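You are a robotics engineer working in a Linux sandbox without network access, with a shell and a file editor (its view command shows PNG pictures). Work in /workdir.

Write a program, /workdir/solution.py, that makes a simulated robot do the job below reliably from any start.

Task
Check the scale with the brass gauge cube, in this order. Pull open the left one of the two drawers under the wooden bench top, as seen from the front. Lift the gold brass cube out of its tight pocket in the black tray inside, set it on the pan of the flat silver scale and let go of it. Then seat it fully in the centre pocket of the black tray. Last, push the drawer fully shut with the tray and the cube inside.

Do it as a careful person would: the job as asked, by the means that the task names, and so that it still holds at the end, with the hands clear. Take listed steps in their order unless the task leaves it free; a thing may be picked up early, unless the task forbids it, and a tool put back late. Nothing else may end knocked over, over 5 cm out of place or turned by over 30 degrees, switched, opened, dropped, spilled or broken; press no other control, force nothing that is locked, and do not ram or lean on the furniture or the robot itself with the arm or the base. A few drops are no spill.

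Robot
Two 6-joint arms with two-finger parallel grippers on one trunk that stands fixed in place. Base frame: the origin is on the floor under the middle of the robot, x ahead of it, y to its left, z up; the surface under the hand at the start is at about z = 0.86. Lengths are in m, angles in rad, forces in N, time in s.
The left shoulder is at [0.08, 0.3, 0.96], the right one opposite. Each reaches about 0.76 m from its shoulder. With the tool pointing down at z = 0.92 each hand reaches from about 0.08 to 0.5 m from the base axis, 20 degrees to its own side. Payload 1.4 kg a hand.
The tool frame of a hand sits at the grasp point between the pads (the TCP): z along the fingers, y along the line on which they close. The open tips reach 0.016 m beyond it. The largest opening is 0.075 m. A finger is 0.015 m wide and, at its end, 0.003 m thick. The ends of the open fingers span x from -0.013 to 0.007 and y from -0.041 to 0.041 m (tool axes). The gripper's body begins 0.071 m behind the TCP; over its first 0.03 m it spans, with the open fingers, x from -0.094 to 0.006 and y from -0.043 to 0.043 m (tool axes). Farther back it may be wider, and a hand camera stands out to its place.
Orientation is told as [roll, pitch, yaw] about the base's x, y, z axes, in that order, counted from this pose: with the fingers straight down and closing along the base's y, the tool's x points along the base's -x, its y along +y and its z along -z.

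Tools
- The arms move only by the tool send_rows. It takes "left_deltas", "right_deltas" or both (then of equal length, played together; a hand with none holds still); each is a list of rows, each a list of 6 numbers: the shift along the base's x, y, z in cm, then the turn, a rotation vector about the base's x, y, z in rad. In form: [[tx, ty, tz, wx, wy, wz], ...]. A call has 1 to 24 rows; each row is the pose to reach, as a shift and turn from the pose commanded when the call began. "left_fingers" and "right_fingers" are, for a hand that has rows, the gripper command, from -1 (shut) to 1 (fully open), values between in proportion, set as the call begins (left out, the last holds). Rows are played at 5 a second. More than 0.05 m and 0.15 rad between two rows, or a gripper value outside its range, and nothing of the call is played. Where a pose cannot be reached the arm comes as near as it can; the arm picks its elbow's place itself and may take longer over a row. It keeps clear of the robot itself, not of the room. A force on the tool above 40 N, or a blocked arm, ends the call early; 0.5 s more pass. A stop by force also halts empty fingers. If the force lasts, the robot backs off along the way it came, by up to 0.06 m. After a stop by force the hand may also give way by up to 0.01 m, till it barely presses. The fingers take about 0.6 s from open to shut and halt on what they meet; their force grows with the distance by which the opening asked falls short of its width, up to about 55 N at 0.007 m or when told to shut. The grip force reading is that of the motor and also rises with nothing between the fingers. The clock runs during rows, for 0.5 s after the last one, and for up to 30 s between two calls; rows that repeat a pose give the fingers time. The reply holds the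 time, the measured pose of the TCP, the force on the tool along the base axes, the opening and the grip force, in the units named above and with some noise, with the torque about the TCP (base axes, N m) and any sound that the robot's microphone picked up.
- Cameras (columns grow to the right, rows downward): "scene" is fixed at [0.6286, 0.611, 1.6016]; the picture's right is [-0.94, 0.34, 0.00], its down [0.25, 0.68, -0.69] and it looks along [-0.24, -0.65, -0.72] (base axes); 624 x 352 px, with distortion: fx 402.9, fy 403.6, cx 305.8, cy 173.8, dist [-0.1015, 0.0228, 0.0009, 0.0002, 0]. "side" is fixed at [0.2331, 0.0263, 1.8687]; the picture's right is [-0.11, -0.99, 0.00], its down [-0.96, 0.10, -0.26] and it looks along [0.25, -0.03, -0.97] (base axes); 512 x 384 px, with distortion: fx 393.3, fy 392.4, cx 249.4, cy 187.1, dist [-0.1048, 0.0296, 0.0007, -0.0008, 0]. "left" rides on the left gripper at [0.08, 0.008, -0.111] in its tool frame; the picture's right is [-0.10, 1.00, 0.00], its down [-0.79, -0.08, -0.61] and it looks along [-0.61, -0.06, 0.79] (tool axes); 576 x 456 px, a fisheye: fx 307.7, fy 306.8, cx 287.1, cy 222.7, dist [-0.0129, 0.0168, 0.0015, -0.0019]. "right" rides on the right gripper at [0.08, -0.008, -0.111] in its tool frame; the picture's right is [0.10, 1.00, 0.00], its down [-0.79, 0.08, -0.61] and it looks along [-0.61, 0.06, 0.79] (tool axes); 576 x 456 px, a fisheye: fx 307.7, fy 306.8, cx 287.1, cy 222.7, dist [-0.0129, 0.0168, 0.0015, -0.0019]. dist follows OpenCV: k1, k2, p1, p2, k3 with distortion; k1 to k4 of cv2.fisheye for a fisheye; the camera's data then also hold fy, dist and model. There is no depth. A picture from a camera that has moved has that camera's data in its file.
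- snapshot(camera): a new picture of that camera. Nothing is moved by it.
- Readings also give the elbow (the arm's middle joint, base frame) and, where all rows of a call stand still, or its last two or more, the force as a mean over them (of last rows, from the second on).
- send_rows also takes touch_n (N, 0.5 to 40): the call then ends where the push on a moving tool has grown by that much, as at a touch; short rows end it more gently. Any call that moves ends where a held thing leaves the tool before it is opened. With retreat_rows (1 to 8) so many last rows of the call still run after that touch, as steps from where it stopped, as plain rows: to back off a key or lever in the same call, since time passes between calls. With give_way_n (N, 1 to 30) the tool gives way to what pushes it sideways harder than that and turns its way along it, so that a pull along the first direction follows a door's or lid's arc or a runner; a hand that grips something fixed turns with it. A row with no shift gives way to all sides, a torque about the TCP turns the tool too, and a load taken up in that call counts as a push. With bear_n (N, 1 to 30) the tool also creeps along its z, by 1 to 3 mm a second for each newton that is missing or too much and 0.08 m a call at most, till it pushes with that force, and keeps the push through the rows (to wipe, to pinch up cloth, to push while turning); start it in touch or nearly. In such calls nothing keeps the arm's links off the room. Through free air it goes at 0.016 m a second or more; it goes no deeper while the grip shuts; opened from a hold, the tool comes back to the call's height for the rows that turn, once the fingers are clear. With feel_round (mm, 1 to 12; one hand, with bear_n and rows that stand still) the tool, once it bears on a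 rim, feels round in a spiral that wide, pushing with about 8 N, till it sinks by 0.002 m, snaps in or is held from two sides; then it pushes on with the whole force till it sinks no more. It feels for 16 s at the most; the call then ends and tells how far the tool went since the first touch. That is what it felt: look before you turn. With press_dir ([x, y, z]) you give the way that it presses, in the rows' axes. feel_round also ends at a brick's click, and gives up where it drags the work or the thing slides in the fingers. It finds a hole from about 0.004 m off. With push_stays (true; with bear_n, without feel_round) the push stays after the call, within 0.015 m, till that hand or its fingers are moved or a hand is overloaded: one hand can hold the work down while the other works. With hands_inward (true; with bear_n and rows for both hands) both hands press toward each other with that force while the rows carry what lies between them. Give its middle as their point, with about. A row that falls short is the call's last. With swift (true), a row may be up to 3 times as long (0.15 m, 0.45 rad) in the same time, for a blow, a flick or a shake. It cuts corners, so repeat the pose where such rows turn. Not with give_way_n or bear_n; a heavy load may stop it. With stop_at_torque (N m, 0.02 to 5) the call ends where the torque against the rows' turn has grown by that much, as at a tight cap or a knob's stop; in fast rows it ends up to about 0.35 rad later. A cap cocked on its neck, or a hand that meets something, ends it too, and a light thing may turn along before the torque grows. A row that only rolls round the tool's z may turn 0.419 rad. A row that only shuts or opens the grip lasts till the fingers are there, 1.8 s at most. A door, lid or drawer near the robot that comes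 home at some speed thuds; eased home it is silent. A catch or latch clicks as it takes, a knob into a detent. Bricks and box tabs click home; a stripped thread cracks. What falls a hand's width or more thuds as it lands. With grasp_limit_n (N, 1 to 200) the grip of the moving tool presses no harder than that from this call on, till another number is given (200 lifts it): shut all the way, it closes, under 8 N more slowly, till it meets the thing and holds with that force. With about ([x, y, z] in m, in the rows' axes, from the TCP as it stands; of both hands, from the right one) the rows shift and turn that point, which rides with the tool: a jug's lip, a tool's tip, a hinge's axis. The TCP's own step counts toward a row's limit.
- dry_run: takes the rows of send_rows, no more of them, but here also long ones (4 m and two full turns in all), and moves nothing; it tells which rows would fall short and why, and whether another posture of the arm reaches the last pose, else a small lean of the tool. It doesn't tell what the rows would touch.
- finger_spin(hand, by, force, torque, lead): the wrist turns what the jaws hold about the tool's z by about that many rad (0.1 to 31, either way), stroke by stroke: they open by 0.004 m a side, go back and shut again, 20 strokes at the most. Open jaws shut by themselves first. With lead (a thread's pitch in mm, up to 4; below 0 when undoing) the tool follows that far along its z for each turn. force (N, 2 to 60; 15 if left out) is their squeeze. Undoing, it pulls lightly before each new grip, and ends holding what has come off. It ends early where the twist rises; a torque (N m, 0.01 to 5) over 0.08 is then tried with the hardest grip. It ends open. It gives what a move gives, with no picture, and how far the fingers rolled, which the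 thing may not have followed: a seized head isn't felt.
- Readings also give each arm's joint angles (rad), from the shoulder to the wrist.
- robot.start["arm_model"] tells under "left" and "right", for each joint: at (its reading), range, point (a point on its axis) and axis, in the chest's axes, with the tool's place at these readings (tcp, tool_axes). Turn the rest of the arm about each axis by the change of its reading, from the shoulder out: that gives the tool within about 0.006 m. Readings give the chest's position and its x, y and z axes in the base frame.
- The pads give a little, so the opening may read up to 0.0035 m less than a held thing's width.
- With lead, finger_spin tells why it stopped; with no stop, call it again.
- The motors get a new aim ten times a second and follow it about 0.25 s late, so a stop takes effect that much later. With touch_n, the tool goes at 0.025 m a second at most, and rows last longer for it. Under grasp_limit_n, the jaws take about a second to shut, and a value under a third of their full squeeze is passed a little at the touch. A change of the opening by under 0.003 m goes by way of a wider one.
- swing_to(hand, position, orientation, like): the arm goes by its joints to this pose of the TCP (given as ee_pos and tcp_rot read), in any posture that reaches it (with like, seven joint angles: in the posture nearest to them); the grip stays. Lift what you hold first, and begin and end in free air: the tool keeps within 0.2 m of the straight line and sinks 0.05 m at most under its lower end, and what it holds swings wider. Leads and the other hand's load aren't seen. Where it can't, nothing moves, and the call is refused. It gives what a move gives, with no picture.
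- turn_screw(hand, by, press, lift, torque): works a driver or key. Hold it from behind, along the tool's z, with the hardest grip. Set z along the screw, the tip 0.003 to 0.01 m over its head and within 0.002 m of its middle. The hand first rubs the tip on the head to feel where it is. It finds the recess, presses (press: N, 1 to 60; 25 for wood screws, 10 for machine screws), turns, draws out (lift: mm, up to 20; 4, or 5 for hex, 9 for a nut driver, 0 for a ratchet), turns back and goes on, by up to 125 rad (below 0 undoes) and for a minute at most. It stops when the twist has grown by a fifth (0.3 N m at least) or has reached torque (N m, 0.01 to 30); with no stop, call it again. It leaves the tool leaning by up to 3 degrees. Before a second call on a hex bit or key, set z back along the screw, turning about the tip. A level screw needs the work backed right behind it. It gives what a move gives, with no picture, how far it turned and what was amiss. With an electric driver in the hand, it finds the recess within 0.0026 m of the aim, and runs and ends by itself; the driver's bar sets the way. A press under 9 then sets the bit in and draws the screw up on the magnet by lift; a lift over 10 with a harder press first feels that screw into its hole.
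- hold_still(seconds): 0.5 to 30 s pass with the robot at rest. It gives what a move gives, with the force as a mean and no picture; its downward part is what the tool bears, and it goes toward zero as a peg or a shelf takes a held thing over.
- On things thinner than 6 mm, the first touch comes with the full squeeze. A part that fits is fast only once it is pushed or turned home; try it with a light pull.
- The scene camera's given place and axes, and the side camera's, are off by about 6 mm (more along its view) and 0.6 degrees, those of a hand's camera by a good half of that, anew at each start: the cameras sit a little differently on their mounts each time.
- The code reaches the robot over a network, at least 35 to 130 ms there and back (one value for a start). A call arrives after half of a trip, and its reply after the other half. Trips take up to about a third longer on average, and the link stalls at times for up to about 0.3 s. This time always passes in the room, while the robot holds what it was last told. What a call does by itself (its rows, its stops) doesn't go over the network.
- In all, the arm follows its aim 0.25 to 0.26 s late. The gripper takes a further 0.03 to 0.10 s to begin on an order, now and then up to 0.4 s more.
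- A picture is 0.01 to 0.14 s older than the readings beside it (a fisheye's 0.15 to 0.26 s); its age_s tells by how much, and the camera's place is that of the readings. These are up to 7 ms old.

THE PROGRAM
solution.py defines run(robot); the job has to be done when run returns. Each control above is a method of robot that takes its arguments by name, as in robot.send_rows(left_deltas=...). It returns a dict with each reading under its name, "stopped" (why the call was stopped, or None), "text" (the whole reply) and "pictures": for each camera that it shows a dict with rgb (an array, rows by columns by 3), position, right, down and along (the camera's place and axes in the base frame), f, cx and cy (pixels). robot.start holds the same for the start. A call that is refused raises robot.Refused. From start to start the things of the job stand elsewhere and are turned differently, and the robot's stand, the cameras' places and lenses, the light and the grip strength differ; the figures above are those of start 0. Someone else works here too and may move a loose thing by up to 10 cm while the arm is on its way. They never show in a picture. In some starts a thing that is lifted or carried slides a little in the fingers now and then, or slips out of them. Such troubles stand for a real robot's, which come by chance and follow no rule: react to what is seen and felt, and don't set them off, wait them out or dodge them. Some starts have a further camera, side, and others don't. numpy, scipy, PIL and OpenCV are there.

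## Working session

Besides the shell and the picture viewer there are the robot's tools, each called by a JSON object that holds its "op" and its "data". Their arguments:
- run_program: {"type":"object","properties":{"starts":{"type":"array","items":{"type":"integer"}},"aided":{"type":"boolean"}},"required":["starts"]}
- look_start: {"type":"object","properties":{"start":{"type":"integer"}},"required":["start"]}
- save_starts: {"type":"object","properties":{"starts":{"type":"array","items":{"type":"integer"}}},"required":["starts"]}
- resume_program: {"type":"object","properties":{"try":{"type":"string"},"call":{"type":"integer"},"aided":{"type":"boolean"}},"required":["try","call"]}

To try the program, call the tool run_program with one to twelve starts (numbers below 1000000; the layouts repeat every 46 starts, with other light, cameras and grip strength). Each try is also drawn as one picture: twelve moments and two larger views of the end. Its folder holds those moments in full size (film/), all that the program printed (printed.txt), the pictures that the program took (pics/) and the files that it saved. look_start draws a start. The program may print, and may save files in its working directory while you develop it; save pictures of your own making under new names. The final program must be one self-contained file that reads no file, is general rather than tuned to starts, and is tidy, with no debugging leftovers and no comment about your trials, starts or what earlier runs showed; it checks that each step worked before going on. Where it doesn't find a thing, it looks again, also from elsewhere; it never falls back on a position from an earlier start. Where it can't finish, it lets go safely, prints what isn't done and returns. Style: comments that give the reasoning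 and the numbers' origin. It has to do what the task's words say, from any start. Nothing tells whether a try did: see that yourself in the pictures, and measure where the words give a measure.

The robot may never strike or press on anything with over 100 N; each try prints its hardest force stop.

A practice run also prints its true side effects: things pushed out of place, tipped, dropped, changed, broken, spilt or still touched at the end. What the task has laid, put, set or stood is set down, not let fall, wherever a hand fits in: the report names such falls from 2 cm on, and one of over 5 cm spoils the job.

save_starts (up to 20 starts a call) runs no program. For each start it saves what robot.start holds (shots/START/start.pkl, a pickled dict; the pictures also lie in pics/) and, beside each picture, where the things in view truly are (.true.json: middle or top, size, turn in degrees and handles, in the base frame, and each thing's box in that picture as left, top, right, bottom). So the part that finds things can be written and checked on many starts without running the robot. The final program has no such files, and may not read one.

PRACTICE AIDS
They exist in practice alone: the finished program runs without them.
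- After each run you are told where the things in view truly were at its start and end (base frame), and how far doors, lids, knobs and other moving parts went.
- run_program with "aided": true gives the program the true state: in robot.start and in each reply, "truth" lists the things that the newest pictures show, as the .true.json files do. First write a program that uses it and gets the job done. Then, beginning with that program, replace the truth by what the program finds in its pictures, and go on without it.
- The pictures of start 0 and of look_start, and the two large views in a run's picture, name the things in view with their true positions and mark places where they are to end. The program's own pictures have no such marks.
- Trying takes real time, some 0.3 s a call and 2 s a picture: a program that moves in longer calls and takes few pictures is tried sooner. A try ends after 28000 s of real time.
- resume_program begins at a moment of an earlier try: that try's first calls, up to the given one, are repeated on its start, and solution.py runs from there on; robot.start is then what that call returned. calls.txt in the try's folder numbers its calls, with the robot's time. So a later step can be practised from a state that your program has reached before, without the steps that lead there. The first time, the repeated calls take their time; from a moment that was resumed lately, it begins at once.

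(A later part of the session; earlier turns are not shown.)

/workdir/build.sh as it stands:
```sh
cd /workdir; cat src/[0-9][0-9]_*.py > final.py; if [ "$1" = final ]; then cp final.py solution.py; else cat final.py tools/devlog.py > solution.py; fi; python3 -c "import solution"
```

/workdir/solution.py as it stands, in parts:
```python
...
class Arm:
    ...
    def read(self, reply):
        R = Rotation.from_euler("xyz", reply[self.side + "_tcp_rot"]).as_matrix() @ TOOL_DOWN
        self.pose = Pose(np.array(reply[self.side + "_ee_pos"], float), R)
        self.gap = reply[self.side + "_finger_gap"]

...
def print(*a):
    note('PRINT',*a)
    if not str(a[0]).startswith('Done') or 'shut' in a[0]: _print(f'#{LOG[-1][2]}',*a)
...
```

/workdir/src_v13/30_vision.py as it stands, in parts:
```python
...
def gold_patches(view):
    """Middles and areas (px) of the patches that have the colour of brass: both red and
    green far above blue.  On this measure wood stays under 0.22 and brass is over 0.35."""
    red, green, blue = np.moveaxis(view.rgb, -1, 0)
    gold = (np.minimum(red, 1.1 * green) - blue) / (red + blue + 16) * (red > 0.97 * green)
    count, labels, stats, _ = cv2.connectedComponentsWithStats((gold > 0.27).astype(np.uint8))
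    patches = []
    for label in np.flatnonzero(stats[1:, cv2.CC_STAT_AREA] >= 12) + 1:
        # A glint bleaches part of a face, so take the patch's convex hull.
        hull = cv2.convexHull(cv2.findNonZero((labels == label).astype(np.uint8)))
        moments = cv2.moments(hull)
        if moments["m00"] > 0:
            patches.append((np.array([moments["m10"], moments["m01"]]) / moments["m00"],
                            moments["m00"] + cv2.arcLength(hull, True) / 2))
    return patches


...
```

```bash
cd /workdir && cat src/60_motion.py src/70_plan.py | head -c 29000
```

```text
# ---------------------------------------------------------------------------
# Moving
# ---------------------------------------------------------------------------

FULL_GAP = 0.075
SAG = 0.01 * UP  # the tool usually rests so far under its command


class Trouble(Exception):
    """A step did not work out; its caller may look again and retry."""


def backing(R):
    """The way to back off from work: halfway between upward and along the fingers."""
    return unit(UP - R[..., 2])


class Arm:
    """One arm.  Its pose and aim, and the goals of its moves, are in terms of its readings.
    The tool truly lies some millimetres and some degrees off those: the first is taken up
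    in where this arm places the bench, and the second in its lean."""

    def __init__(self, robot, side, room):
        self.robot, self.side, self.room = robot, side, room
        self.bench = upright((2, 0, 0))  # out of reach, until it is found
        self.lean = np.eye(3)
        self.clicks = 0
        self.read(robot.start)
        self.aim = self.pose
        picture = robot.start["pictures"][side]
        self.mount = self.camera_pose(picture).inverse() @ self.pose
        # Folded up at its own side, it is out of the other arm's way.
        self.rest = Pose(np.array([0.24, 0.44 * SIGN[side], 1.1]),
                         pointing(0.65 * SIGN[side], 35 * DEG))
        self.random = np.random.default_rng(0)
        room.arms.append(self)

    @staticmethod
    def camera_pose(picture):
        axes = np.array([picture[name] for name in ("right", "down", "along")], float)
        return Pose(np.array(picture["position"], float), turn(turn_vector(axes.T)))

    def read(self, reply):
        R = Rotation.from_euler("xyz", reply[self.side + "_tcp_rot"]).as_matrix() @ TOOL_DOWN
        self.pose = Pose(np.array(reply[self.side + "_ee_pos"], float), R)
        self.gap = reply[self.side + "_finger_gap"]

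    @property
    def joints(self):
        return joints_for(self.side, *self.pose)[0]

    @property
    def other(self):
        return next(arm for arm in self.room.arms if arm is not self)

    def bounds(self):
        middles, radii = balls(self.side, self.joints, self.gap, self.lean)
        return (middles - radii[:, None]).min(0), (middles + radii[:, None]).max(0)

    @property
    def tool(self):
        """The tool's true pose in the bench's frame."""
        return Pose(self.bench.local(self.pose.p), (self.lean @ self.bench.R).T @ self.pose.R)

    def reading(self, tool):
        """What the readings say when the tool has this pose in the bench's frame."""
        return Pose(self.bench.place(tool.p), self.lean @ self.bench.R @ tool.R)

    def adopt(self, tool):
        """Take the tool to have this pose in the bench's frame just now."""
        self.bench = self.bench.shifted(self.pose.p - self.bench.place(tool.p))
        self.lean = self.pose.R @ (self.bench.R @ tool.R).T

    def look(self):
        """A picture from the hand, told in the bench's frame."""
        time.sleep(0.4)  # a picture is up to 0.26 s old, and the arm has only just stopped
        picture = self.robot.snapshot(camera=self.side)["pictures"][self.side]
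        self.pose = self.camera_pose(picture) @ self.mount
        view = View(picture, self.pose, self.gap)
        view.refer_to(self.pose @ self.tool.inverse())
        return view

    def within_reach(self, pose):
        joints, room = joints_for(self.side, *pose)
        if room > 0.02:
            return pose
        straighter = max(JOINT_LOW[2] + 0.02 - joints[2], 0)
        joints = joints - straighter / 2 * np.array([0, 1, 0, 1, 0, 0])
        return Pose(*chain(self.side, np.clip(joints, JOINT_LOW + 0.02, JOINT_HIGH - 0.02))[:2])

    def follow(self, poses, gap=None, **options):
        """Play poses, five a second.  Tells whether the arm got through them."""
        if gap is not None:
            options[self.side + "_fingers"] = float(np.clip(2 * gap / FULL_GAP - 1, -1, 1))
        for first in range(0, len(poses), 24):
            part = poses[first:first + 24]
            rows = [np.r_[100 * (p - self.aim.p), turn_vector(R @ self.aim.R.T)].tolist()
                    for p, R in part]
            try:
                reply = self.robot.send_rows(**{self.side + "_deltas": rows}, **options)
            except self.robot.Refused as refusal:
                raise Trouble(f"a move was refused ({refusal})") from None
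            self.read(reply)
            self.clicks += "click" in reply["text"]
            if reply["stopped"] or "out of reach" in reply["text"]:
                self.aim = self.pose  # the command now lies about where the tool got to
                return False
            self.aim = part[-1]
        return True

    def line(self, *goals, step=0.02, **options):
        """Command straight ways through goals, in rows of at most step (m) and 0.12 rad."""
        poses = [self.aim]
        for goal in map(self.within_reach, goals):
            start = poses[-1]
            shift, spin = goal.p - start.p, turn_vector(goal.R @ start.R.T)
            count = 1 + int(max(np.linalg.norm(shift) / step, np.linalg.norm(spin) / 0.12))
            poses += [Pose(start.p + share * shift, turn(share * spin) @ start.R)
                      for share in np.arange(1, count + 1) / count]
        return self.follow(poses[1:], **options)

    def grip(self, gap, rows=4, **options):
        self.follow([self.aim] * rows, gap, **options)

    def press(self, way, force, within=0.1):
        """Creep along way, by this much at most, until a catch clicks, or the tool stands still
        and bears on something with this much more force than before."""
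        start, clicks = self.pose.p, self.clicks
        while (self.pose.p - start) @ way < within:
            before = self.pose.p
            self.follow([self.aim] * 6, bear_n=force, press_dir=way.tolist())
            self.aim = self.pose
            if (self.pose.p - before) @ way < 0.0015 or self.clicks > clicks:
                return
        raise Trouble(f"the {self.side} hand met nothing where it pressed")

    def withdraw(self, by):
        self.nudge(self.pose.shifted(by * backing(self.pose.R)))

    def lift(self, by):
        """Rise by about so much.  The first centimetres of command may only undo the joints'
        friction, and a straight move would come out crooked, so the shoulder alone does it."""
        goal, lever = self.pose.p[2] + by, np.linalg.norm((self.pose.p - SHOULDER[self.side])[:2])
        for _ in range(7):
            if self.pose.p[2] < goal - 0.002:
                joints = joints_for(self.side, *self.aim)[0]
                joints[1] -= max(goal - self.pose.p[2], 0.006) / lever
                if not self.line(Pose(*chain(self.side, joints)[:2]), step=0.005):
                    raise Trouble(f"the {self.side} hand was stopped as it rose")

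    def nudge(self, goal, step=0.01, **options):
        """Move by what is missing to goal.  Friction and sag hold the tool off its command;
        that lead is kept, within 0.022 m and 0.1 rad of the usual, which also bounds any push."""
        lead, twist = self.aim.p - self.pose.p - SAG, turn_vector(self.aim.R @ self.pose.R.T)
        lead *= min(1, 0.022 / max(np.linalg.norm(lead), 1e-9))
        twist *= min(1, 0.1 / max(np.linalg.norm(twist), 1e-9))
        return self.line(Pose(goal.p + SAG + lead, turn(twist) @ goal.R), step=step, **options)

    def haul(self, goal):
        """Draw a load on to goal, letting the command lead by as much as that takes, and
        then ease off, so that the hand does not spring away when it lets go."""
        for _ in range(2):
            missing = goal - self.pose.p
            if np.linalg.norm(missing) < 0.005 or not self.line(self.aim.shifted(missing)):
                break
        self.line(self.aim.shifted((self.pose.p - self.aim.p) * [0.7, 0.7, 0]))

    def shove(self, ways, by):
        """Move at least so far along each of the columns of ways.  It takes several steps, as
        friction swallows the first centimetres of command."""
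        start = self.pose.p
        for _ in range(5):
            missing = np.maximum(by - (self.pose.p - start) @ ways, 0)
            if missing.max() < 0.001:
                break
            missing *= np.clip(missing.max(), 0.004, 0.008) / missing.max()
            if not self.line(self.aim.shifted(ways @ missing), step=0.003):
                break

    def settle(self, goal, tolerance=0.002, rounds=3, **options):
        for _ in range(rounds):
            if not self.nudge(goal, **options):
                return False
            if np.linalg.norm(goal.p - self.pose.p) < tolerance:
                break
        return True

    def route(self, goal, gap, loaded):
        """Joint angles at the corners of a short way to goal that keeps off the obstacles:
        two corners between its ends are drawn at random, ever nearer the best so far."""
        start, (end, room) = joints_for(self.side, *self.aim)[0], joints_for(self.side, *goal)
        if room < -0.4:
            raise Trouble(f"a place is out of the {self.side} arm's reach")
        end = joints_for(self.side, *self.within_reach(goal))[0]
        best = np.linspace(start, end, 4)
        for spread in (0, 0.5, 0.3, 0.2, 0.1, 0.05):
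            ways = np.tile(best, (150 if spread else 1, 1, 1))
            ways[1:, 1:3] = np.clip(ways[1:, 1:3] + spread * (
                self.random.normal(size=(len(ways) - 1, 1, 6))
                + 0.6 * self.random.normal(size=(len(ways) - 1, 2, 6))),
                JOINT_LOW + 0.1, JOINT_HIGH - 0.1)
            joints = np.concatenate([np.linspace(ways[:, i], ways[:, i + 1], 12, axis=1)
                                     for i in range(3)], 1)
            P = chain(self.side, joints)[0]
            steps = (np.linalg.norm(np.diff(P, axis=1), axis=-1)
                     + 0.1 * np.linalg.norm(np.diff(joints, axis=1), axis=-1))
            middles, radii = balls(self.side, joints, gap, self.lean)
            clear = np.minimum(self.room.clearance(self, joints, gap),
                               (distance(middles, [self.other.bounds()]) - radii).min(-1))
            # The readings may be 0.02 m off, so coming within 0.05 m begins to cost.
            toll = 1 + (np.maximum(0.05 - clear, 0) / 0.01) ** 2 + 200 * (clear < 0)
            if loaded:  # carry low, over a surface, and rather not over the other cubes
                load = self.bench.local(P)
                beside = distance(self.room.tray.pose.local(load) * [1, 1, 0], TRAY)
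                toll += (300 * self.room.overhang(load) + 10 * np.maximum(P[..., 2] - SCALE_TOP, 0)
                         + 50 * np.clip(0.03 - beside, 0, 0.04))
            choice = np.argmin(np.sum(steps * (toll[:, 1:] + toll[:, :-1]), 1))
            best, clear = ways[choice], clear[choice]
            if not spread and not loaded and clear.min() > 0.045:
                break
        if clear.min() < min(clear[0], clear[-1], 0.015) - 0.01:
            raise Trouble(f"the {self.side} arm finds no free way")
        return best

    def swing(self, corners_, step, gap=None):
        """Go through joint angles in rows of at most step (m) and 0.13 rad."""
        fine = np.vstack([np.linspace(a, b, 200) for a, b in zip(corners_, corners_[1:])])
        P, R, _ = chain(self.side, fine)
        turns = np.linalg.norm(turn_vector(R[1:] @ np.swapaxes(R[:-1], 1, 2)), axis=-1)
        rows = np.cumsum(np.maximum(np.linalg.norm(np.diff(P, axis=0), axis=-1) / step,
                                    turns / 0.13))
        picks = np.searchsorted(rows, np.linspace(0, rows[-1], int(rows[-1]) + 2)[1:-1]) + 1
        return self.follow([Pose(P[i], R[i]) for i in [*picks, -1]], gap)

    def travel(self, goal, gap=None, loaded=False):
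        """Go to goal round the obstacles."""
        if np.linalg.norm(self.aim.p - self.pose.p) > 0.02:
            self.aim = self.pose  # pressing has moved the command by an untold amount
        for _ in range(3):
            way = self.route(goal, max(self.gap, gap or 0), loaded)
            if self.swing(way, 0.025 if loaded else 0.04, gap):
                return
            if loaded and self.gap < CUBE / 2:
                raise Trouble("the cube has slipped out of the fingers")
        raise Trouble(f"the {self.side} arm was stopped on its way")

    @property
    def parked(self):
        return np.linalg.norm(self.aim.p - self.rest.p) < 0.02

    def park(self):
        if not self.parked:
            self.travel(self.rest)


# ---------------------------------------------------------------------------
# Choosing tool poses, in the bench's frame
# ---------------------------------------------------------------------------

EYE = np.array([0.08, 0.0, -0.111])     # a hand's camera in its tool's frame
SIGHT = np.array([-0.31, 0.0, 0.951])   # the middle of its view that the gripper leaves free
TIP = np.array([0.0, 0.0, 0.016])       # the ends of the fingers
HANDLE_GAP = 0.05
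OUT_OF_THE_QUESTION = 1000              # as a cost


def vantage(arm, target, range_, tilt, unlike):
    """The cost of a tool pose, and that pose, from which the arm's camera sees target from
    about range_ away with the fingers near this tilt.  Given a heading unlike, it looks
    across that, and keeps more strictly to the tilt."""
    toward = np.arctan2(*(target - arm.bench.local(SHOULDER[arm.side]))[1::-1])
    headings, tilts, ranges = np.array(list(itertools.product(
        toward + np.arange(-90, 91, 15) * DEG, np.arange(-20, 61, 5) * DEG, (1, 1.15, 1.3, 1.5)))).T
    R = pointing(headings, tilts)
    P = target - (range_ * ranges)[:, None] * (R @ SIGHT) - R @ EYE
    joints, room = joints_for(arm.side, *arm.reading(Pose(P, R)))
    clear = arm.room.clearance(arm, joints, FULL_GAP)
    # The drawer's rim should hide nothing of a tray there, even if it stands 0.02 m off.
    across = np.linspace(-1, 1, 7) * (TRAY_SIDE / 2 + 0.02)
    around = target + np.array(list(itertools.product(across, across, [0])))
    hidden = (~arm.room.in_sight(P + R @ EYE, target)
              + 2 * np.mean(~arm.room.in_sight((P + R @ EYE)[:, None], around), 1))
    cost = (abs(tilts - tilt) + 0.3 * abs(wrapped(headings)) + ranges + 3 * hidden
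            + 10 * np.maximum(0.25 - room, 0) + 200 * np.maximum(0.05 - clear, 0))
    if unlike is not None:
        cost += np.cos(headings - unlike) ** 2 + 2 * abs(tilts - tilt)
    best = np.argmin(cost)
    return cost[best], Pose(P[best], R[best])


def plan_pull(arm):
    """The arm's best way to draw the handle out: (merit, tool poses).
    The jaws close on the bar from above and below, nearly level to pass under the top,
    and pivot down about it on the way so that the wrist stays off the trunk."""
    out = np.arange(0, widest_opening(arm.bench) + 0.005, 0.01)
    options = np.array(list(itertools.product(
        (-90, 90), range(-40, 41, 10), (70, 78, 86), (10, 20, 30, 45, 60), (-0.02, 0, 0.02))))
    roll, swivel, first, last = options.T[:4, :, None] * DEG
    aside = options[:, 4:]
    tilt = first + (last - first) * np.clip((out - 0.03) / 0.35, 0, 1)
    R = pointing(0, tilt) @ about(2, roll) @ about(1, swivel)
    P = np.stack(np.broadcast_arrays(0.003 - out, aside, HANDLE_HEIGHT), -1)
    joints, room = joints_for(arm.side, *arm.reading(Pose(P, R)))
    before = joints_for(arm.side, *arm.reading(Pose(P[:, 0] - 0.1 * R[:, 0, :, 2], R[:, 0])))[1]
    # The pads reach 0.016 m beyond the TCP, so a grip 0.007 m short still holds.  If even that
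    # seems out of reach, the nearest will do for a closer look.
    least = min(-0.14, room[:, 0].max() - 0.2)
    usable = np.flatnonzero((room[:, 0] > least) & (before > 0.1))
    if not len(usable):
        return -np.inf, []
    joints, room = joints[usable], room[usable]
    free = arm.room.clearance(arm, joints, 0.012, True, out) > 0.008
    count = np.cumprod(free & ((room > 0.15) | (out < 0.03)), 1).sum(1)
    under_top = arm.room.clearance(arm, joints[:, 0], HANDLE_GAP, True, 0.0)
    merit = (0.01 * count + 3 * np.minimum(under_top, 0.02)
             + 0.2 * np.minimum(room[:, 0], 0.3) + np.minimum(room[:, 0], 0)
             - (0.05 * abs(swivel) + 0.5 * abs(aside) + 0.02 * (first - last))[usable, 0])
    best = np.argmax(merit)
    return merit[best], [Pose(p, r) for p, r in zip(P[usable[best]], R[usable[best]])][:count[best]]


def strain(arm, P, R, gap, opening=None):
    """What it costs to work at tool poses near obstacles or joint limits.
    The balls overstate the arm, and a grip a centimetre short still holds, so a
    slightly negative clearance or room is dear but not ruled out."""
    joints, room = joints_for(arm.side, *arm.reading(Pose(P, R)))
    clear, usable = np.full(room.shape, -0.01), room > -0.3
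    if opening is not None:
        opening = np.broadcast_to(opening, room.shape)[usable]
    if usable.any():
        clear[usable] = arm.room.clearance(arm, joints[usable], gap, True, opening)
    shortfalls = ((0.03 - clear) / 0.01, (0.008 - clear) / 0.002, (0.3 - room) / 0.1, -room / 0.02)
    return sum(np.maximum(s, 0) ** 2 for s in shortfalls) + OUT_OF_THE_QUESTION * (clear < -0.006)


def best_way(costs, P, R):
    best = np.argmin(costs)
    return costs[best], [Pose(p, r) for p, r in zip(*(
        np.broadcast_to(a, P.shape[:2] + a.shape[2:])[best] for a in (P, R)))]


def plan_slide(arm, to):
    """The arm's best way to move the drawer by its rim, where the handle is too near the
    trunk: (cost, tool poses, the first and the last above the rim)."""
    out = np.r_[arm.room.opening, np.linspace(arm.room.opening, to, 5), to]
    rise = np.array([0.05, 0, 0, 0, 0, 0, 0.05]) - 0.012
    grips = [(x, side * (DRAWER_HALF_WIDTH + 0.005), WALL_TOP, heading, tilt)
             for x in np.arange(0.1, 0.36, 0.02) for side in (1, -1) for heading in (0, 180)
             for tilt in (0, 15, 30, 45)]
    grips += [((PANEL_FRONT + PANEL_BACK) / 2, y, PANEL_TOP, heading, tilt)
              for y in np.arange(-0.28, 0.29, 0.04) for heading in (-90, 90)
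              for tilt in (0, 15, 30)]
    grips = np.array(grips)[:, None]
    P = grips[..., :3] - out[:, None] * FORWARD + rise[:, None] * UP
    R = pointing(grips[..., 3] * DEG, grips[..., 4] * DEG)
    return best_way(strain(arm, P, R, FULL_GAP, out).max(1) + grips[:, 0, 4] / 60, P, R)


def plan_push(arm, opening):
    """The arm's best way to push the drawer shut with its closed fingertips, beside the
    handle: (cost, tool poses, the first two in front of the panel).
    The fingers start steep, between the trunk and the panel, and end flat, under the top."""
    out = np.r_[opening + 0.03, opening + 0.03, np.linspace(opening, 0, 12)]
    options = np.array(list(itertools.product((-90, 0, 90), (-30, 0, 30), (5, 20, 40, 60), (60, 75),
                                              (-0.3, -0.21, -0.12, 0.12, 0.21, 0.3))))
    roll, heading, first, last = options.T[:4, :, None] * DEG
    R = pointing(heading, last + (first - last) * np.minimum(out / opening, 1)) @ about(2, roll)
    tips = np.stack(np.broadcast_arrays(PANEL_FRONT - out, options[:, 4:], 0.775), -1)
    tips[:, 0, 2] += 0.07
    P = tips - R @ TIP
    costs = strain(arm, P, R, 0.0, np.minimum(out - 0.02, opening))
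    turning = (abs(heading) + 0.5 * (last - first))[:, 0]
    return best_way(costs.max(1) + costs.mean(1) + turning, P, R)
```

```bash
cd /workdir && cat src/72_transfer.py; sed -n 1,260p src/80_job.py
```

```text
# Carrying the cube.  The arms reach the pan only with the fingers tilted, often further
# than there is room for in the drawer.  A cube set down somewhat aslant rocks flat when
# let go; where that is not enough, it rests on the drawer's floor for a new grip.

TILTS = np.arange(-8, 69, 4) * DEG
WORK_GAP = 0.046                        # 0.01 m to spare on either side of the cube
HOLD = np.array([-0.003, 0.0, 0.006])   # the middle of the pads' ends, in the tool's frame
STAND_OFF = 0.11                        # a hand first looks from here, as it may be 0.04 m off
POCKET_SLANT = 16 * DEG                 # of the cube, as it enters the pocket corner first
POCKET_ROLL = 11 * DEG
TIP_RISE = 0.011                        # of the fingertips over the cube's foot


def gripping(middle, heading, tilt):
    """Tool places and axes for a grip on a standing cube."""
    R = pointing(heading, tilt)
    below = np.asarray(0.01 * (np.cos(tilt) + abs(np.sin(tilt))))  # lowest tip, from HOLD
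    return middle - R @ HOLD + UP * (below[..., None] + TIP_RISE - CUBE / 2), R


def crowding(tray, cube, P, R):
    """What it costs that the fingers, closing on the cube from these tool poses, come near the
    tray's corner pockets.  The other cubes are kept there, and must not be taken along."""
    spots = POCKET_PITCH * np.array([a + b for a, b in SIDES]) + UP * (CUBE / 2 - POCKET_DEPTH)
    others = [(spot - CUBE / 2, spot + CUBE / 2) for spot in spots
              if abs(spot - tray.local(cube.p)).max() > 0.7 * CUBE]
    rims = np.linspace(FINGER[[1, 2]], FINGER[[5, 4]], 7).reshape(-1, 3)
    swept = np.vstack([(rims + [0, gap / 2, 0]) * [1, side, 1]
                       for gap in (CUBE, WORK_GAP) for side in (1, -1)])
    points = tray.local(P[..., None, :] + swept @ np.swapaxes(R, -1, -2))
    return (np.maximum(0.008 - distance(points, others).min(-1), 0) / 0.0015) ** 2


def tipped(cube, slant, side=0):
    """A standing cube's pose, tipped back by slant on one lower edge or, if it is also
    rolled to its left (side 1) or right (-1), on one corner."""
    corner = CUBE / 2 * np.array([-np.sign(slant), side, -1])
    return cube @ pivoted(corner, about(0, -side * POCKET_ROLL) @ about(1, -slant))


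def grip_tilt(held):
    """The fingers' tilt at which a cube with this pose in the tool's frame is upright."""
    return np.arctan2(-held.R[0, 2], -held.R[2, 2])


class Sites:
    """Poses (bench frame) at which the cube may stand, with the cost of each, and the
    effort of a grip there by [arm, site, face, tilt]."""

    def __init__(self, room, cubes, costs=0.0, exact=False):
        self.cubes, self.exact = cubes, exact
        self.costs = costs + np.zeros(len(cubes))
        self.headings = np.array([cube.yaw for cube in cubes])[:, None] + np.arange(4) * np.pi / 2
        middles = np.array([cube.p for cube in cubes])[:, None, None]
        P, R = self.tools = gripping(middles, self.headings[..., None], TILTS)
        self.effort = np.array([np.max([strain(arm, P + back * backing(R), R, WORK_GAP)
                                        for back in (0, 0.035, 0.07, STAND_OFF)], 0)
                                for arm in room.arms])
        # The more the fingers tilt, the flatter the camera looks and the worse it judges range.
        self.effort += (np.maximum(TILTS, 0) / ((15 if exact else 60) * DEG)) ** 2
        # The drawer's rim must not hide the cube, and had better not hide what is round it.
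        feet, eyes = middles - CUBE / 2 * UP, P + R @ EYE + 0.06 * backing(R)
        around = feet[..., None, :] + corners((-0.06, -0.06, 0), (0.06, 0.06, 0))
        self.effort += (30 * ~room.in_sight(eyes, feet)
                        + 4 * np.mean(~room.in_sight(eyes[..., None, :], around), -1))

    def setting(self, arm, held):
        """The cost, by [site, face, tilt], of setting down a cube gripped at tilt held."""
        aslant = abs(TILTS - held)
        amiss = (aslant - POCKET_SLANT) / (6.5 * DEG) if self.exact else aslant / (29 * DEG)
        return (self.effort[arm] + self.costs[:, None, None] + 6 * amiss ** 2
                + OUT_OF_THE_QUESTION * (abs(amiss) > 1))

    def taking(self, onward):
        """The cost, by [arm, site, face, tilt], of taking the cube on to one of onward."""
        later = [[min(sites.setting(arm, held).min() for sites in onward) for held in TILTS]
                 for arm in range(2)]
        return self.effort + np.array(later)[:, None, None]

    def leading_to(self, onward):
        self.costs = self.costs + self.taking(onward).min((0, 2, 3))
        return self


def pocket(tray):
    """The pose of a cube seated in the tray's centre pocket."""
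    return tray @ upright(UP * (CUBE / 2 - POCKET_DEPTH))


def resting_sites(room, random):
    """Spots on the drawer's floor, clear of its walls and of the tray."""
    spots = random.uniform([PANEL_BACK - room.opening + 0.06, -DRAWER_HALF_WIDTH + 0.06, 0],
                           [BENCH_EDGE - 0.05, DRAWER_HALF_WIDTH - 0.06, 0], (150, 3))
    spots += UP * (DRAWER_FLOOR + CUBE / 2)
    apart = distance(room.tray.pose.local(spots), TRAY)
    ranks = abs(apart - 0.09) + random.uniform(0, 0.2, len(spots)) + (apart < 0.05)
    chosen = np.argsort(ranks)[:60]
    return Sites(room, [upright(spots[i], random.uniform(0, np.pi / 2)) for i in chosen],
                 2.5 + 3 * apart[chosen] + OUT_OF_THE_QUESTION * (apart[chosen] < 0.05))


def destinations(room, weighed):
    """Where the cube may go next, each site priced with all that has to follow it."""
    random = np.random.default_rng(0)
    rests = resting_sites(room, random)
    onward = [Sites(room, [pocket(room.tray.pose)], exact=True)]
    onward.append(copy.copy(rests).leading_to(onward))
    if weighed:
        return onward
    # The cube's middle stays 0.023 m inside the pan's edge, and nearer its middle is better.
    spots = np.array(list(itertools.product(
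        (-0.05, -0.035, -0.02, 0), (-0.04, -0.02, 0, 0.02, 0.04), np.arange(0, 90, 15) * DEG)))
    pan = Sites(room, [room.scale.pose @ upright(PAN_MIDDLE + [x, y, CUBE / 2], yaw)
                       for x, y, yaw in spots], (spots[:, 0] ** 2 + spots[:, 1] ** 2) / 0.04 ** 2)
    onward = [pan.leading_to(onward)]
    return onward + [rests.leading_to(onward)]


def cheapest(costs):
    return np.unravel_index(np.argmin(costs), costs.shape)


# ---------------------------------------------------------------------------
# The job
# ---------------------------------------------------------------------------

LEAST_HELD_GAP = 0.018   # the pads give 0.0035 m; under this the cube is not between them
LEAST_EYE_HEIGHT = 0.03  # over a surface; from lower down it is seen too flat to measure on
LEAST_OPENING = 0.2      # of the drawer, for a hand to work between its front and the top


class Job:
    def __init__(self, robot):
        self.robot, self.room = robot, Room()
        self.arms = [Arm(robot, side, self.room) for side in SIGN]
        self.holder = None  # the arm that holds the cube
        self.held = None    # and the cube's pose in that tool's frame
        self.last_site = TRAY_TOP * UP  # where the cube was last seen or handled
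        self.random = np.random.default_rng(0)
        self.missed = []    # arm and heading of the approaches that have failed in a row

    def persist(self, step, tries):
        """Run a step until it reports success, getting clear after each setback."""
        for _ in range(tries):
            try:
                if step():
                    return
                last = "it was not seen to have worked"
            except Trouble as trouble:
                last = trouble
                print(f"Setback: {trouble}.")
                self.get_clear()
        raise Trouble(last)

    def get_clear(self):
        if self.holder is not None and self.holder.gap < LEAST_HELD_GAP:
            self.last_site, self.holder, self.missed = self.holder.tool.p, None, []
        self.room.cube = None
        for arm in self.arms:
            if not arm.parked and self.room.clearance(arm, arm.joints, arm.gap) < 0.03:
                if arm is not self.holder:
                    arm.grip(WORK_GAP)
                arm.withdraw(0.05)

    def let_go(self):
        """Put down what is held, right where it is, and fold the arms away."""
        arm = self.holder
        if arm is not None:
            arm.press(-UP, 3, 0.3)
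            arm.grip(WORK_GAP, 6)
            self.holder = None
            arm.withdraw(0.08)
        for arm in self.arms:
            arm.park()

    # ----- Looking -----

    def look(self, arm):
        view = arm.look()
        if arm is self.holder:
            self.check_hold()
            self.follow_slip(view)
            view.hide((view.tool @ self.held).place(corners([-CUBE / 2] * 3, [CUBE / 2] * 3)), 4)
        return view

    def follow_slip(self, view):
        """Note where the cube now sits in the fingers.  Between the pads it can only pivot."""
        cube = find_cube(view, view.tool @ self.held, 0.035, (DEG, 5 * DEG, DEG))
        if cube is not None:
            self.note_hold(view.tool, cube)

    def note_hold(self, tool, cube):
        held = tool.inverse() @ cube
        self.held = Pose(held.p, pointing(0, grip_tilt(held)).T)

    def check_hold(self):
        if self.holder.gap < LEAST_HELD_GAP:
            raise Trouble("the cube has slipped out of the fingers")

    def spot_cube(self, view, guess, span, lean, doubt, yaws=(0,)):
        """The pose of the standing cube, if it shows within span of guess.
        doubt is how well the view's height is known."""
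        cube = find_cube(view, guess, span, lean, yaws)
        if cube is None:
            return None
        # Its range follows from its size and from the height it stands at: weigh the two.
        sight, error = unit(cube.p - view.eye), 0.02 * np.linalg.norm(cube.p - view.eye)
        above = cube.p[2] - CUBE / 2 - self.room.stand_near(guess.p).footing(cube.p)
        self.last_site = cube.p
        return cube.shifted(-sight * above * sight[2] / (sight[2] ** 2 + (doubt / error) ** 2))

    def spot_stand(self, arm, view, stand, guess, span):
        """The pose of the tray or the scale, if it shows within span of guess.  The readings
        tell the hand's height to 0.02 m, so a fit that needs more than that is a false one."""
        seen = stand.find(view, guess, span)
        if seen is not None and abs(stand.top + seen.local(view.tool.p)[2] - arm.pose.p[2]) < 0.028:
            return seen
        return None

    def locate(self, arm, view, stand, seen):
        """Note where the tray or the scale was seen, measured from the bench's own edges."""
        from_tool = view.tool.inverse() @ seen
        register_level(view, seen, stand.top)
        register_top(view, 0.9)  # a part of that edge leaves shift and turn confused
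        if stand is self.room.tray:
            register_walls(view, self.room.opening)
        stand.put(view.tool @ from_tool)
        arm.adopt(view.tool)
        apart = arm.bench.p - arm.other.bench.p  # up to 0.012 m of it may be that arm's own error
        arm.other.bench = arm.other.bench.shifted(apart - np.clip(apart, -0.012, 0.012))

    def face(self, target, range_, tilt, unlike=None):
        """Bring the better placed hand to a view of target; gives that arm."""
        (_, pose), arm = min(((vantage(arm, target, range_, tilt * DEG, unlike), arm)
                              for arm in ([self.holder] if self.holder else self.arms)),
                             key=lambda offer: offer[0][0] + 0.3 * offer[1].parked)
        arm.other.park()
        arm.travel(arm.reading(pose), None if self.holder else FULL_GAP, self.holder is not None)
        return arm

    def survey(self, target, range_, tilt, again=True):
        """Look at target from some way off, for the tray or the scale and for the cube.
        Gives the view."""
        room, stand = self.room, self.room.stand_near(target)
        arm = self.face(target, range_, tilt)
        view, seen, bulk = self.look(arm), None, corners(*stand.boxes[0])
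        if stand.lost:
            seen = self.spot_stand(arm, view, stand, upright([*target[:2], stand.top]), 0.22)
            if again and seen is not None and not view.covers(seen.place(bulk)):
                return self.survey(np.array([*seen.p[:2], stand.top]), range_, tilt, False)
        elif view.covers(stand.pose.place(bulk)):
            seen = self.spot_stand(arm, view, stand, stand.pose, 0.14)
        if seen is not None:
            self.locate(arm, view, stand, seen)
        if self.holder is None and room.cube is None:
            room.cube = self.spot_cube(view, upright([*target[:2], stand.foot + CUBE / 2]), 0.45,
                                       (DEG, DEG, 15 * DEG), 0.02 if seen is None else 0.002,
                                       (0, 30, 60))
        return view

    def find_missing(self):
        """Look from one place after another until the tray, the scale and the cube are known."""
        room = self.room
        middle = (PANEL_BACK - room.opening) / 2 + 0.02
        lookouts = {  # x and y of the target, range, tilt
            room.tray: [(middle, -0.08, 0.38, 10), (middle, 0.15, 0.38, 25), (middle, -0.2, 0.3, 0),
                        (0.02, -0.1, 0.35, 45), (0.02, 0.15, 0.35, 45)],
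            room.scale: [(0.13, -0.1, 0.33, 35), (0.13, 0.2, 0.42, 40), (0.13, -0.4, 0.42, 40)]}
        for stand, places in lookouts.items():
            if stand.pose is not None:  # first where it was last seen
                places.insert(0, (*stand.pose.p[:2], 0.3, places[0][3]))
            for x, y, range_, tilt in places:
                if stand.lost:
                    self.survey(np.array([x, y, stand.top]), range_, tilt)
            if stand.lost:
                raise Trouble(f"the {stand.name} does not show")
        # A lost cube is looked for ever further from where it was last, at spots not yet seen.
        spots = room.open_spots()
        for _ in range(10):
            if room.cube or self.holder or not len(spots):
                break
            away = np.linalg.norm((spots - self.last_site) * [1, 1, 0.2], axis=1)
            target = spots[np.argmin(away)]
            view = self.survey(target, 0.33, 15 if target[2] < SLAB_BOTTOM else 35)
            seen = (room.in_sight(view.eye, spots) & (sample(view.free, view.project(spots)) > 0)
                    & (np.linalg.norm(spots - view.eye, axis=1) < 0.5) & (spots[:, 2] == target[2]))
            spots = spots[~seen & (np.linalg.norm(spots - target, axis=1) > 0.06)]
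        if not (room.cube or self.holder):
            raise Trouble("the cube does not show")

    def take_bearings(self, arm, near, arrived=False):
        """Look, at work near this place, and set the arm's reckoning right by the tray or the
        scale.  Gives the view, and how well its height is known."""
        view, stand = self.look(arm), self.room.stand_near(near)
        away = np.linalg.norm(near - stand.pose.p)
        # Once the hand is low beside it, the tray is seen too flat and small to improve on that.
        if (view.eye[2] - stand.top < LEAST_EYE_HEIGHT or (away > 0.1 and not arrived)
                or not (view.covers(stand.pose.p) and self.room.in_sight(view.eye, stand.pose.p))):
            return view, 0.005
        seen = self.spot_stand(arm, view, stand, stand.pose, 0.14 if arrived else 0)
        if seen is None:
            if arrived and away < 0.1:
                stand.lost = True
                raise Trouble(f"the {stand.name} is not where it was")
            return view, 0.01
        bench = squared(seen, stand.pose) @ stand.pose.inverse()
        drift = bench.local(view.tool.p) - view.tool.p
        if np.linalg.norm(drift[:2]) > 0.025 or abs(bench.yaw) > 8 * DEG:  # more than readings err
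            self.locate(arm, view, stand, seen)
            raise Trouble(f"the {stand.name} has been moved")
        view.refer_to(bench)
        arm.adopt(view.tool)
        return view, 0.001 + 0.03 * away  # 2 degrees of lean

    # ----- The drawer -----

    def survey_bench(self):
        """Find the bench's front and, along it, the drawer next to its left end."""
        left = self.arms[0]
        bench = register_roughly(View(self.robot.snapshot(camera="scene")["pictures"]["scene"]))
        for arm in self.arms:
            if arm.pose.p[2] < 1:
                arm.line(arm.aim.shifted(0.12 * UP), step=0.04)
        for swivel in np.array([0, 25, -25, -50]) * DEG:
            heading = swivel + (bench.yaw if bench else 0)
            lookout = Pose(np.array([0.3, 0.3, 1.08]), pointing(heading, 45 * DEG))
            left.travel(left.within_reach(lookout))
            view = left.look()
            view.refer_to(view.tool @ left.pose.inverse() @ (bench or ORIGIN))
            # The fixed camera knows the front's line better than a hand's does.
            front = bench or register_roughly(view)
            if front and register_left_end(view) and register_handle(view, 0.12):
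                # The handle lies where the line of sight to it meets the front.
                reckoned = front.inverse() @ left.pose @ view.tool.inverse()
                eye, handle = reckoned.place([view.eye, HANDLE_HEIGHT * UP])
                along = eye[1] + (handle[1] - eye[1]) * eye[0] / (eye[0] - handle[0])
                for arm in self.arms:
                    arm.bench = front @ upright(along * LEFTWARD)
                return
        raise Trouble("the bench's left drawer does not show")

    def sight_handle(self, arm, span):
        """Set the arm's reckoning right by the drawer's front; gives the shift along that."""
        view, was = arm.look(), arm.tool
        if not (register_front(view) and register_handle(view, span)):
            raise Trouble("the handle does not show")
        arm.adopt(view.tool)
        return was.p[1] - view.tool.p[1]

    def face_handle(self):
        """Bring the better placed hand in front of the handle; gives it and its way out."""
        for _ in range(4):
            (_, way), arm = max(((plan_pull(arm), arm) for arm in self.arms), key=lambda x: x[0][0])
            if not way:
                break
            arm.other.park()
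            arm.travel(arm.reading(way[0].shifted(-0.1 * way[0].R[:, 2])), HANDLE_GAP)
            aside = self.sight_handle(arm, 0.15)
            other = arm.other.bench  # that arm has errors of its own, but needs the handle's place
            arm.other.bench = other @ upright(other.local(arm.bench.p) * LEFTWARD)
            if abs(aside) < 0.03:
                return arm, way
        raise Trouble("the handle is out of reach")

    def open_drawer(self):
        room = self.room
        if room.opening > 0.02:  # left ajar by an earlier pull; the handle is found with it shut
            self.shut_drawer()
        self.survey_bench()
        arm, way = self.face_handle()
        inward, outward = way[0].R[:, 2], -arm.bench.R[:, 0]
        try:
            arm.settle(arm.reading(way[0].shifted(-0.05 * inward)), 0.004)
            self.sight_handle(arm, 0.012)
            arm.settle(arm.reading(way[0].shifted(-0.03 * inward)), 0.004)
            arm.settle(arm.reading(way[0]), 0.004, step=0.005)
            arm.grip(0, 8, grasp_limit_n=20)
            if not 0.007 < arm.gap < 0.02:  # the bar is 0.012 m thick
                raise Trouble("the fingers missed the handle")
            start = arm.pose.p
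```

```bash
cd /workdir && sed -n 261,540p src/80_job.py; cat src/90_run.py
```

```text
            arm.adopt(Pose(way[0].p, arm.tool.R))
            if arm.follow([arm.reading(pose) for pose in way[:2] + way[2:-2:2] + way[-2:]]):
                arm.haul(arm.pose.p + outward * (arm.tool.p[0] - way[-1].p[0]))
            # The soft wrist stretches, so the drawer trails the reading by about a centimetre.
            room.slide_to(max((arm.pose.p - start) @ outward - 0.01, 0))
            if arm.gap < 0.007 or room.opening < LEAST_OPENING:
                raise Trouble("the drawer did not come out with the hand")
        finally:
            arm.grip(0.035)
            arm.line(arm.aim.shifted(-0.05 * arm.aim.R[:, 2]))
        return True

    def slide_drawer(self, to):
        """Move the open drawer by its rim."""
        room = self.room
        (cost, way), arm = min(((plan_slide(arm, to), arm) for arm in self.arms),
                               key=lambda x: x[0][0])
        if cost > OUT_OF_THE_QUESTION:
            raise Trouble("the drawer's rim is out of reach")
        arm.other.park()
        arm.travel(arm.reading(way[0]), FULL_GAP)
        try:
            arm.settle(arm.reading(way[1].shifted(-0.008 * UP)), 0.004)
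            arm.grip(0, 8, grasp_limit_n=30)
            if not 0.002 < arm.gap < 0.025:  # the walls are 0.004 m thick, the panel 0.02 m
                raise Trouble("the fingers missed the drawer's rim")
            start, inward = arm.pose.p, arm.bench.R[:, 0]
            arm.haul(start + (room.opening - to) * inward)
            room.slide_to(room.opening + (start - arm.pose.p) @ inward)
        finally:
            arm.grip(FULL_GAP)
            arm.line(arm.aim.shifted(0.06 * UP))

    def shut_drawer(self):
        room = self.room
        for opening in room.opening * np.linspace(1, 0.5, 6):
            # Reckon with the drawer standing 0.015 m further out than is thought.
            (cost, way), arm = min(((plan_push(arm, opening + 0.015), arm) for arm in self.arms),
                                   key=lambda x: x[0][0] + 0.3 * x[1].parked)
            if cost < 12:
                break
        else:
            raise Trouble("the drawer's front is out of reach")
        if opening < room.opening:
            self.slide_drawer(opening - 0.02)
        arm.other.park()
        inward = arm.bench.R[:, 0]
        arm.travel(arm.reading(way[0]), 0.0)
        if not arm.line(arm.reading(way[1]), step=0.01):
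            room.slide_to(min(room.opening + 0.03, DRAWER_TRAVEL))
            raise Trouble("the hand was stopped as it came down in front of the drawer")
        arm.clicks = 0
        try:
            # The last 0.03 m go by force, so that the drawer comes home without being rammed.
            way[-1] = way[-1].shifted(-0.03 * FORWARD)
            if arm.line(*map(arm.reading, way[2:]), step=0.008):
                for _ in range(3):
                    if not arm.clicks:
                        arm.press(inward, 8)
            if not arm.clicks:
                raise Trouble("the drawer's catch was not heard to take")
            arm.press(inward, 3)  # the catch takes a few millimetres before the end
        finally:
            room.slide_to(0.0 if arm.clicks else max(PANEL_FRONT - arm.tool.place(TIP)[0], 0))
            arm.line(arm.pose.shifted(-(0.1 if arm.clicks else 0.02) * inward))
        return True

    # ----- The cube -----

    def shunning(self, arm, sites):
        """A cost, by [site, face, tilt], for headings at which this arm has just failed."""
        return sum(5 * (abs(wrapped(sites.headings[..., None] - heading)) < 30 * DEG)
                   for failed, heading in self.missed if failed is arm)

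    def best_grip(self, weighed):
        """(cost, arm, the cube's pose as aimed at, tilt) of the grip that suits what is to follow.
        That pose has its x along the heading."""
        room, cube = self.room, self.room.cube
        # In the tray the jaws may close off the cube's middle, to keep off a neighbour.
        # Elsewhere they may close somewhat askew: they square the cube up.
        if distance(room.tray.pose.local(cube.p), TRAY) < 0:
            changes = [ORIGIN] + [upright(0.008 * out) for out, _ in SIDES]
        else:
            changes = [upright((0, 0, 0), skew) for skew in np.arange(-24, 25, 8) * DEG]
        here = Sites(room, [cube @ change for change in changes])
        amiss = np.array([[[(change.yaw / (5 * DEG)) ** 2 + (change.p @ out / 0.004) ** 2
                            + (change.p @ along / 0.001) ** 2] for out, along in SIDES]
                          for change in changes])
        costs = (here.taking(destinations(room, weighed)) + amiss
                 + crowding(room.tray.pose, cube, *here.tools))
        for index, arm in enumerate(self.arms):
            costs[index] += 0.3 * arm.parked + self.shunning(arm, here)
        index, site, face, tilt = cheapest(costs)
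        return (costs.min(), self.arms[index],
                upright(here.cubes[site].p, here.headings[site, face]), TILTS[tilt])

    def make_room(self, weighed):
        """Move the drawer if the work is much easier at another opening."""
        room = self.room
        now, costs = room.opening, {}
        # The arms disagree by a centimetre; the hopeful one at worst ends with a light touch.
        widest = max(widest_opening(arm.bench) for arm in self.arms) + 0.008
        for opening in np.maximum([now, widest, now - 0.05, now - 0.1], LEAST_OPENING):
            room.slide_to(opening)
            costs[opening] = self.best_grip(weighed)[0] + 5 * (opening != now)
        room.slide_to(now)
        best = min(costs, key=costs.get)
        if abs(best - now) > 0.012:
            self.slide_drawer(best)
            room.cube, room.tray.lost = None, True
            self.find_missing()

    def pick(self, weighed):
        room = self.room
        cost, arm, aim, tilt = self.best_grip(weighed)
        if cost > 12:
            self.make_room(weighed)
            cost, arm, aim, tilt = self.best_grip(weighed)
        if cost > OUT_OF_THE_QUESTION:
            raise Trouble("no grip on the cube is within reach")
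        self.missed.append((arm, aim.yaw))
        cube, room.cube = squared(room.cube, aim), None
        goal = Pose(*gripping(aim.p, aim.yaw, tilt))
        shift, skew, planned = aim.p - cube.p, wrapped(aim.yaw - cube.yaw), cube.yaw
        arm.other.park()
        arm.travel(arm.reading(goal.shifted(STAND_OFF * backing(goal.R))), WORK_GAP)
        for count, back in enumerate((0.06, 0.025, 0, 0, 0)):
            view, doubt = self.take_bearings(arm, cube.p, count == 0)
            # Where part of the cube may be hidden, the bearings alone lead to it.
            foot = cube.p + corners((-0.02, -0.02, -CUBE / 2), (0.02, 0.02, -CUBE / 2))
            if view.eye[2] > foot[0, 2] + LEAST_EYE_HEIGHT and room.in_sight(view.eye, foot).all():
                # Flat views tell the cube's turn badly; only steeper ones may change the heading.
                steep = tilt < 38 * DEG
                lean = np.array([1, 1, 12 if steep else 4]) * DEG
                seen = self.spot_cube(view, cube, 0.05, lean, doubt)
                if seen is not None:
                    cube = upright(seen.p, seen.yaw if steep else planned)
                elif back:  # at the last, from low down, another cube may hide it
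                    raise Trouble("the cube is not where it was")
                if abs(wrapped(cube.yaw - planned)) > 20 * DEG:
                    raise Trouble("the cube has been turned")
            goal = Pose(*gripping(cube.p + shift, cube.yaw + skew, tilt))
            goal = arm.reading(goal.shifted(back * backing(goal.R)))
            if not back and np.linalg.norm((goal.p - arm.pose.p) / [0.0055, 0.0055, 0.004]) < 1:
                break
            if (not arm.settle(goal, 0.003 + back / 10)
                    or (not back and arm.pose.p[2] - goal.p[2] > CUBE / 2)):
                raise Trouble("the hand was stopped on its way to the cube")
        arm.grip(0, 8, grasp_limit_n=40)
        if not LEAST_HELD_GAP < arm.gap < CUBE + 0.003:
            raise Trouble("the fingers did not close squarely on the cube")
        if arm.pose.p[2] - goal.p[2] > (CUBE - TIP_RISE) / 2:  # a stuck joint may give late
            raise Trouble("the fingers have only the top of the cube")
        self.holder, self.missed = arm, []
        self.note_hold(arm.tool, upright(cube.p, cube.yaw + skew))
        arm.lift(0.008)  # out of its pocket, if it is in one
        arm.nudge(arm.pose.shifted(0.02 * UP))
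        self.check_hold()
        arm.withdraw(0.045)
        self.look(arm)

    def land(self, cube, exact=False):
        """Bring the held cube to this pose by eye, looking from ever nearer, until it bears.
        Only for an exact slant does the tool make up for the cube's pivoting in the fingers."""
        arm, planned = self.holder, (cube @ self.held.inverse()).R

        def carrying(offset):
            R = (cube @ self.held.inverse()).R if exact else planned
            return arm.reading(Pose(cube.p + offset - R @ self.held.p, R))

        arm.travel(carrying(STAND_OFF * backing(planned)), loaded=True)
        for count, offset in enumerate((0.05 * backing(planned), 0.025 * UP, 0.01 * UP)):
            self.take_bearings(arm, cube.p, count == 0)
            goal = carrying(offset)
            if not arm.settle(goal, 0.003 if count else 0.006):
                self.check_hold()
                raise Trouble("the hand was stopped on its way with the cube")
            if np.linalg.norm((goal.p - arm.pose.p)[:2]) > 0.015:  # friction leaves 0.005 m
                raise Trouble("the cube's place has turned out to be beyond reach")
        arm.press(-UP, 4)

    def release(self, place):
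        """Let go of the cube at this place, back off, and see how it stands."""
        self.check_hold()
        arm, self.holder, self.missed = self.holder, None, []
        self.last_site = place.p
        arm.grip(WORK_GAP, 6)
        arm.lift(0.01)  # the fingertips may have sunk onto the surface, and must not drag it
        arm.withdraw(0.09)
        view, doubt = self.take_bearings(arm, place.p)
        self.room.cube = self.spot_cube(view, place, 0.04, (DEG, DEG, 4 * DEG), doubt)

    def seat(self, place, slant):
        """Bring the held cube into the pocket.  Its play, 0.0015 m, is less than the arm can
        be steered to.  So one corner of the cube goes in first, and slides into a corner of
        the pocket; let go there, it rocks flat.  Gives the place, which the loose tray takes
        along as it gives way."""
        arm, tray = self.holder, self.room.tray
        tools = [tipped(place, slant, side) @ self.held.inverse() for side in (1, -1)]
        side = (1, -1)[np.argmin(strain(arm, *map(np.array, zip(*tools)), WORK_GAP))]
        signs = np.array([-np.sign(slant), side, 0])
        # The corner comes down 0.008 m from the pocket's walls, so that it cannot miss.
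        self.land(tipped(place, slant, side).shifted(-0.0065 * place.R @ signs), exact=True)
        arm.line(arm.aim.shifted(0.004 * UP))  # the lighter it bears, the less it drags the tray
        for _ in range(6):
            before = arm.bench
            _, doubt = self.take_bearings(arm, place.p)
            # Here a drift of the bearings is the tray's own.
            drift = before.local(arm.bench.p) * [1, 1, 0]
            arm.bench = arm.bench.shifted(-before.R @ drift)
            tray.pose, place = tray.pose.shifted(drift), place.shifted(drift)
            corner = place.local((arm.tool @ self.held).place(CUBE / 2 * (signs - UP)))
            if corner[2] + CUBE / 2 - doubt > POCKET_DEPTH / 2:
                raise Trouble("the cube's corner is not in the pocket")
            # Once it meets one wall, a slanting push would only drag the tray along.
            gaps = (POCKET_SIDE / 2 + doubt - corner * signs) * abs(signs)
            if gaps.max() < 0.0035:
                break
            arm.shove(arm.bench.R @ place.R * signs, gaps * (gaps > 0.003))
        return place

    def on_pan(self):
        cube = self.room.scale.pose.local(self.room.cube.p)
        return np.all(abs(cube - PAN_MIDDLE)[:2] < PAN_SIZE / 2 - CUBE / 2) and cube[2] > 0

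    def in_pocket(self):
        """Whether the cube is seen, from two sides, to sit flat in the centre pocket."""
        place = pocket(self.room.tray.pose)
        if np.linalg.norm(self.room.cube.p - place.p) > POCKET_PITCH / 2:
            return False
        # Glints may mislead from some sides, so no two inspections use the same ones.
        views, heading = [], self.random.uniform(0, np.pi)
        for _ in range(2):
            view, doubt = self.take_bearings(self.face(place.p, 0.2, 30, heading), place.p, True)
            if doubt >= 0.005:
                raise Trouble("the centre pocket does not show")
            views.append(view)
            heading = np.arctan2(*(place.p - view.eye)[1::-1])
        return is_seated(views, place)

    def set_down(self, weighed):
        """Set the held cube down at the best next site."""
        room, arm = self.room, self.holder
        onward = destinations(room, weighed)
        costs = [sites.setting(self.arms.index(arm), grip_tilt(self.held))
                 + self.shunning(arm, sites) for sites in onward]
        choice = np.argmin([cost.min() for cost in costs])
        sites, (site, face, tilt) = onward[choice], cheapest(costs[choice])
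        if costs[choice].min() > OUT_OF_THE_QUESTION:
            raise Trouble("no place to set the cube down is within reach")
        place = upright(sites.cubes[site].p, sites.headings[site, face])
        slant = TILTS[tilt] - grip_tilt(self.held)
        self.missed.append((arm, place.yaw))
        if sites.exact:
            place = self.seat(place, slant)
        else:
            self.land(tipped(place, slant))
        self.release(place)

    def move_cube(self, weighed):
        """Take the cube one leg on, to the pan or, once it is weighed, to the centre pocket.
        Tells whether it is seen to stand there, with the hand clear."""
        self.find_missing()
        if self.holder is None:
            if weighed and self.in_pocket():
                return True
            self.pick(weighed)
        self.set_down(weighed)
        self.find_missing()
        return not weighed and self.on_pan()


def run(robot):
    job = Job(robot)
    steps = [("open the left drawer", job.open_drawer, 4),
             ("set the cube on the scale", lambda: job.move_cube(weighed=False), 12),
             ("seat the cube in the centre pocket", lambda: job.move_cube(weighed=True), 16),
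             ("shut the drawer", job.shut_drawer, 3)]
    try:
        while steps:
            job.persist(*steps[0][1:])
            print(f"Done: {steps.pop(0)[0]}.")
    except Trouble as trouble:
        print(f"Not done, since {trouble}: " + "; ".join(step[0] for step in steps) + ".")
    try:
        job.let_go()
    except Trouble as trouble:
        print(f"The arms are not folded away: {trouble}.")
```

```bash
cd /workdir && sh build.sh final && awk 'length>100' solution.py | wc -l && python3 - <<'EOF'
import ast,re,collections
src=open('solution.py').read()
t=ast.parse(src)
defs=[]
for n in ast.walk(t):
    if isinstance(n,(ast.FunctionDef,ast.ClassDef)): defs.append(n.name)
for n in t.body:
    if isinstance(n,ast.Assign):
        for x in ast.walk(n.targets[0]):
            if isinstance(x,ast.Name): defs.append(x.id)
    if isinstance(n,(ast.Import,ast.ImportFrom)):
        for a in n.names: defs.append(a.asname or a.name)
for d in sorted(set(defs)):
    if len(re.findall(r'\b'+re.escape(d)+r'\b',src))<2: print('unused',d)
# unused locals / args
for f in ast.walk(t):
    if isinstance(f,ast.FunctionDef):
        st={x.id for x in ast.walk(f) if isinstance(x,ast.Name) and isinstance(x.ctx,ast.Store)}|{a.arg for a in f.args.args}
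        ld={x.id for x in ast.walk(f) if isinstance(x,ast.Name) and isinstance(x.ctx,ast.Load)}
        u=st-ld-{'_','self'}
        if u: print(f.name,u)
EOF
grep -n -i -E "truth|open\(|pickle|imwrite|start [0-9]|trial|earlier run|debug|TODO" solution.py; grep -n "print(" solution.py; wc solution.py; md5sum solution.py
```

```text
0
unused __matmul__
unused run
gold_patches {'count'}
1377:                print(f"Setback: {trouble}.")
1888:            print(f"Done: {steps.pop(0)[0]}.")
1890:        print(f"Not done, since {trouble}: " + "; ".join(step[0] for step in steps) + ".")
1894:        print(f"The arms are not folded away: {trouble}.")
 1894 12380 96783 solution.py
56ca62ad64170ed7b85e0a7d085c32ac  solution.py
```

```bash
cd /workdir && sed -i 's/    count, labels, stats, _ = cv2.connectedComponentsWithStats/    _, labels, stats, _ = cv2.connectedComponentsWithStats/' src/30_vision.py && sh build.sh final && grep -n "connectedComponentsWithStats" solution.py && md5sum solution.py
```

```text
368:    _, labels, stats, _ = cv2.connectedComponentsWithStats((gold > 0.27).astype(np.uint8))
11f419c83a33d1b70861d3f904dc41cd  solution.py
```

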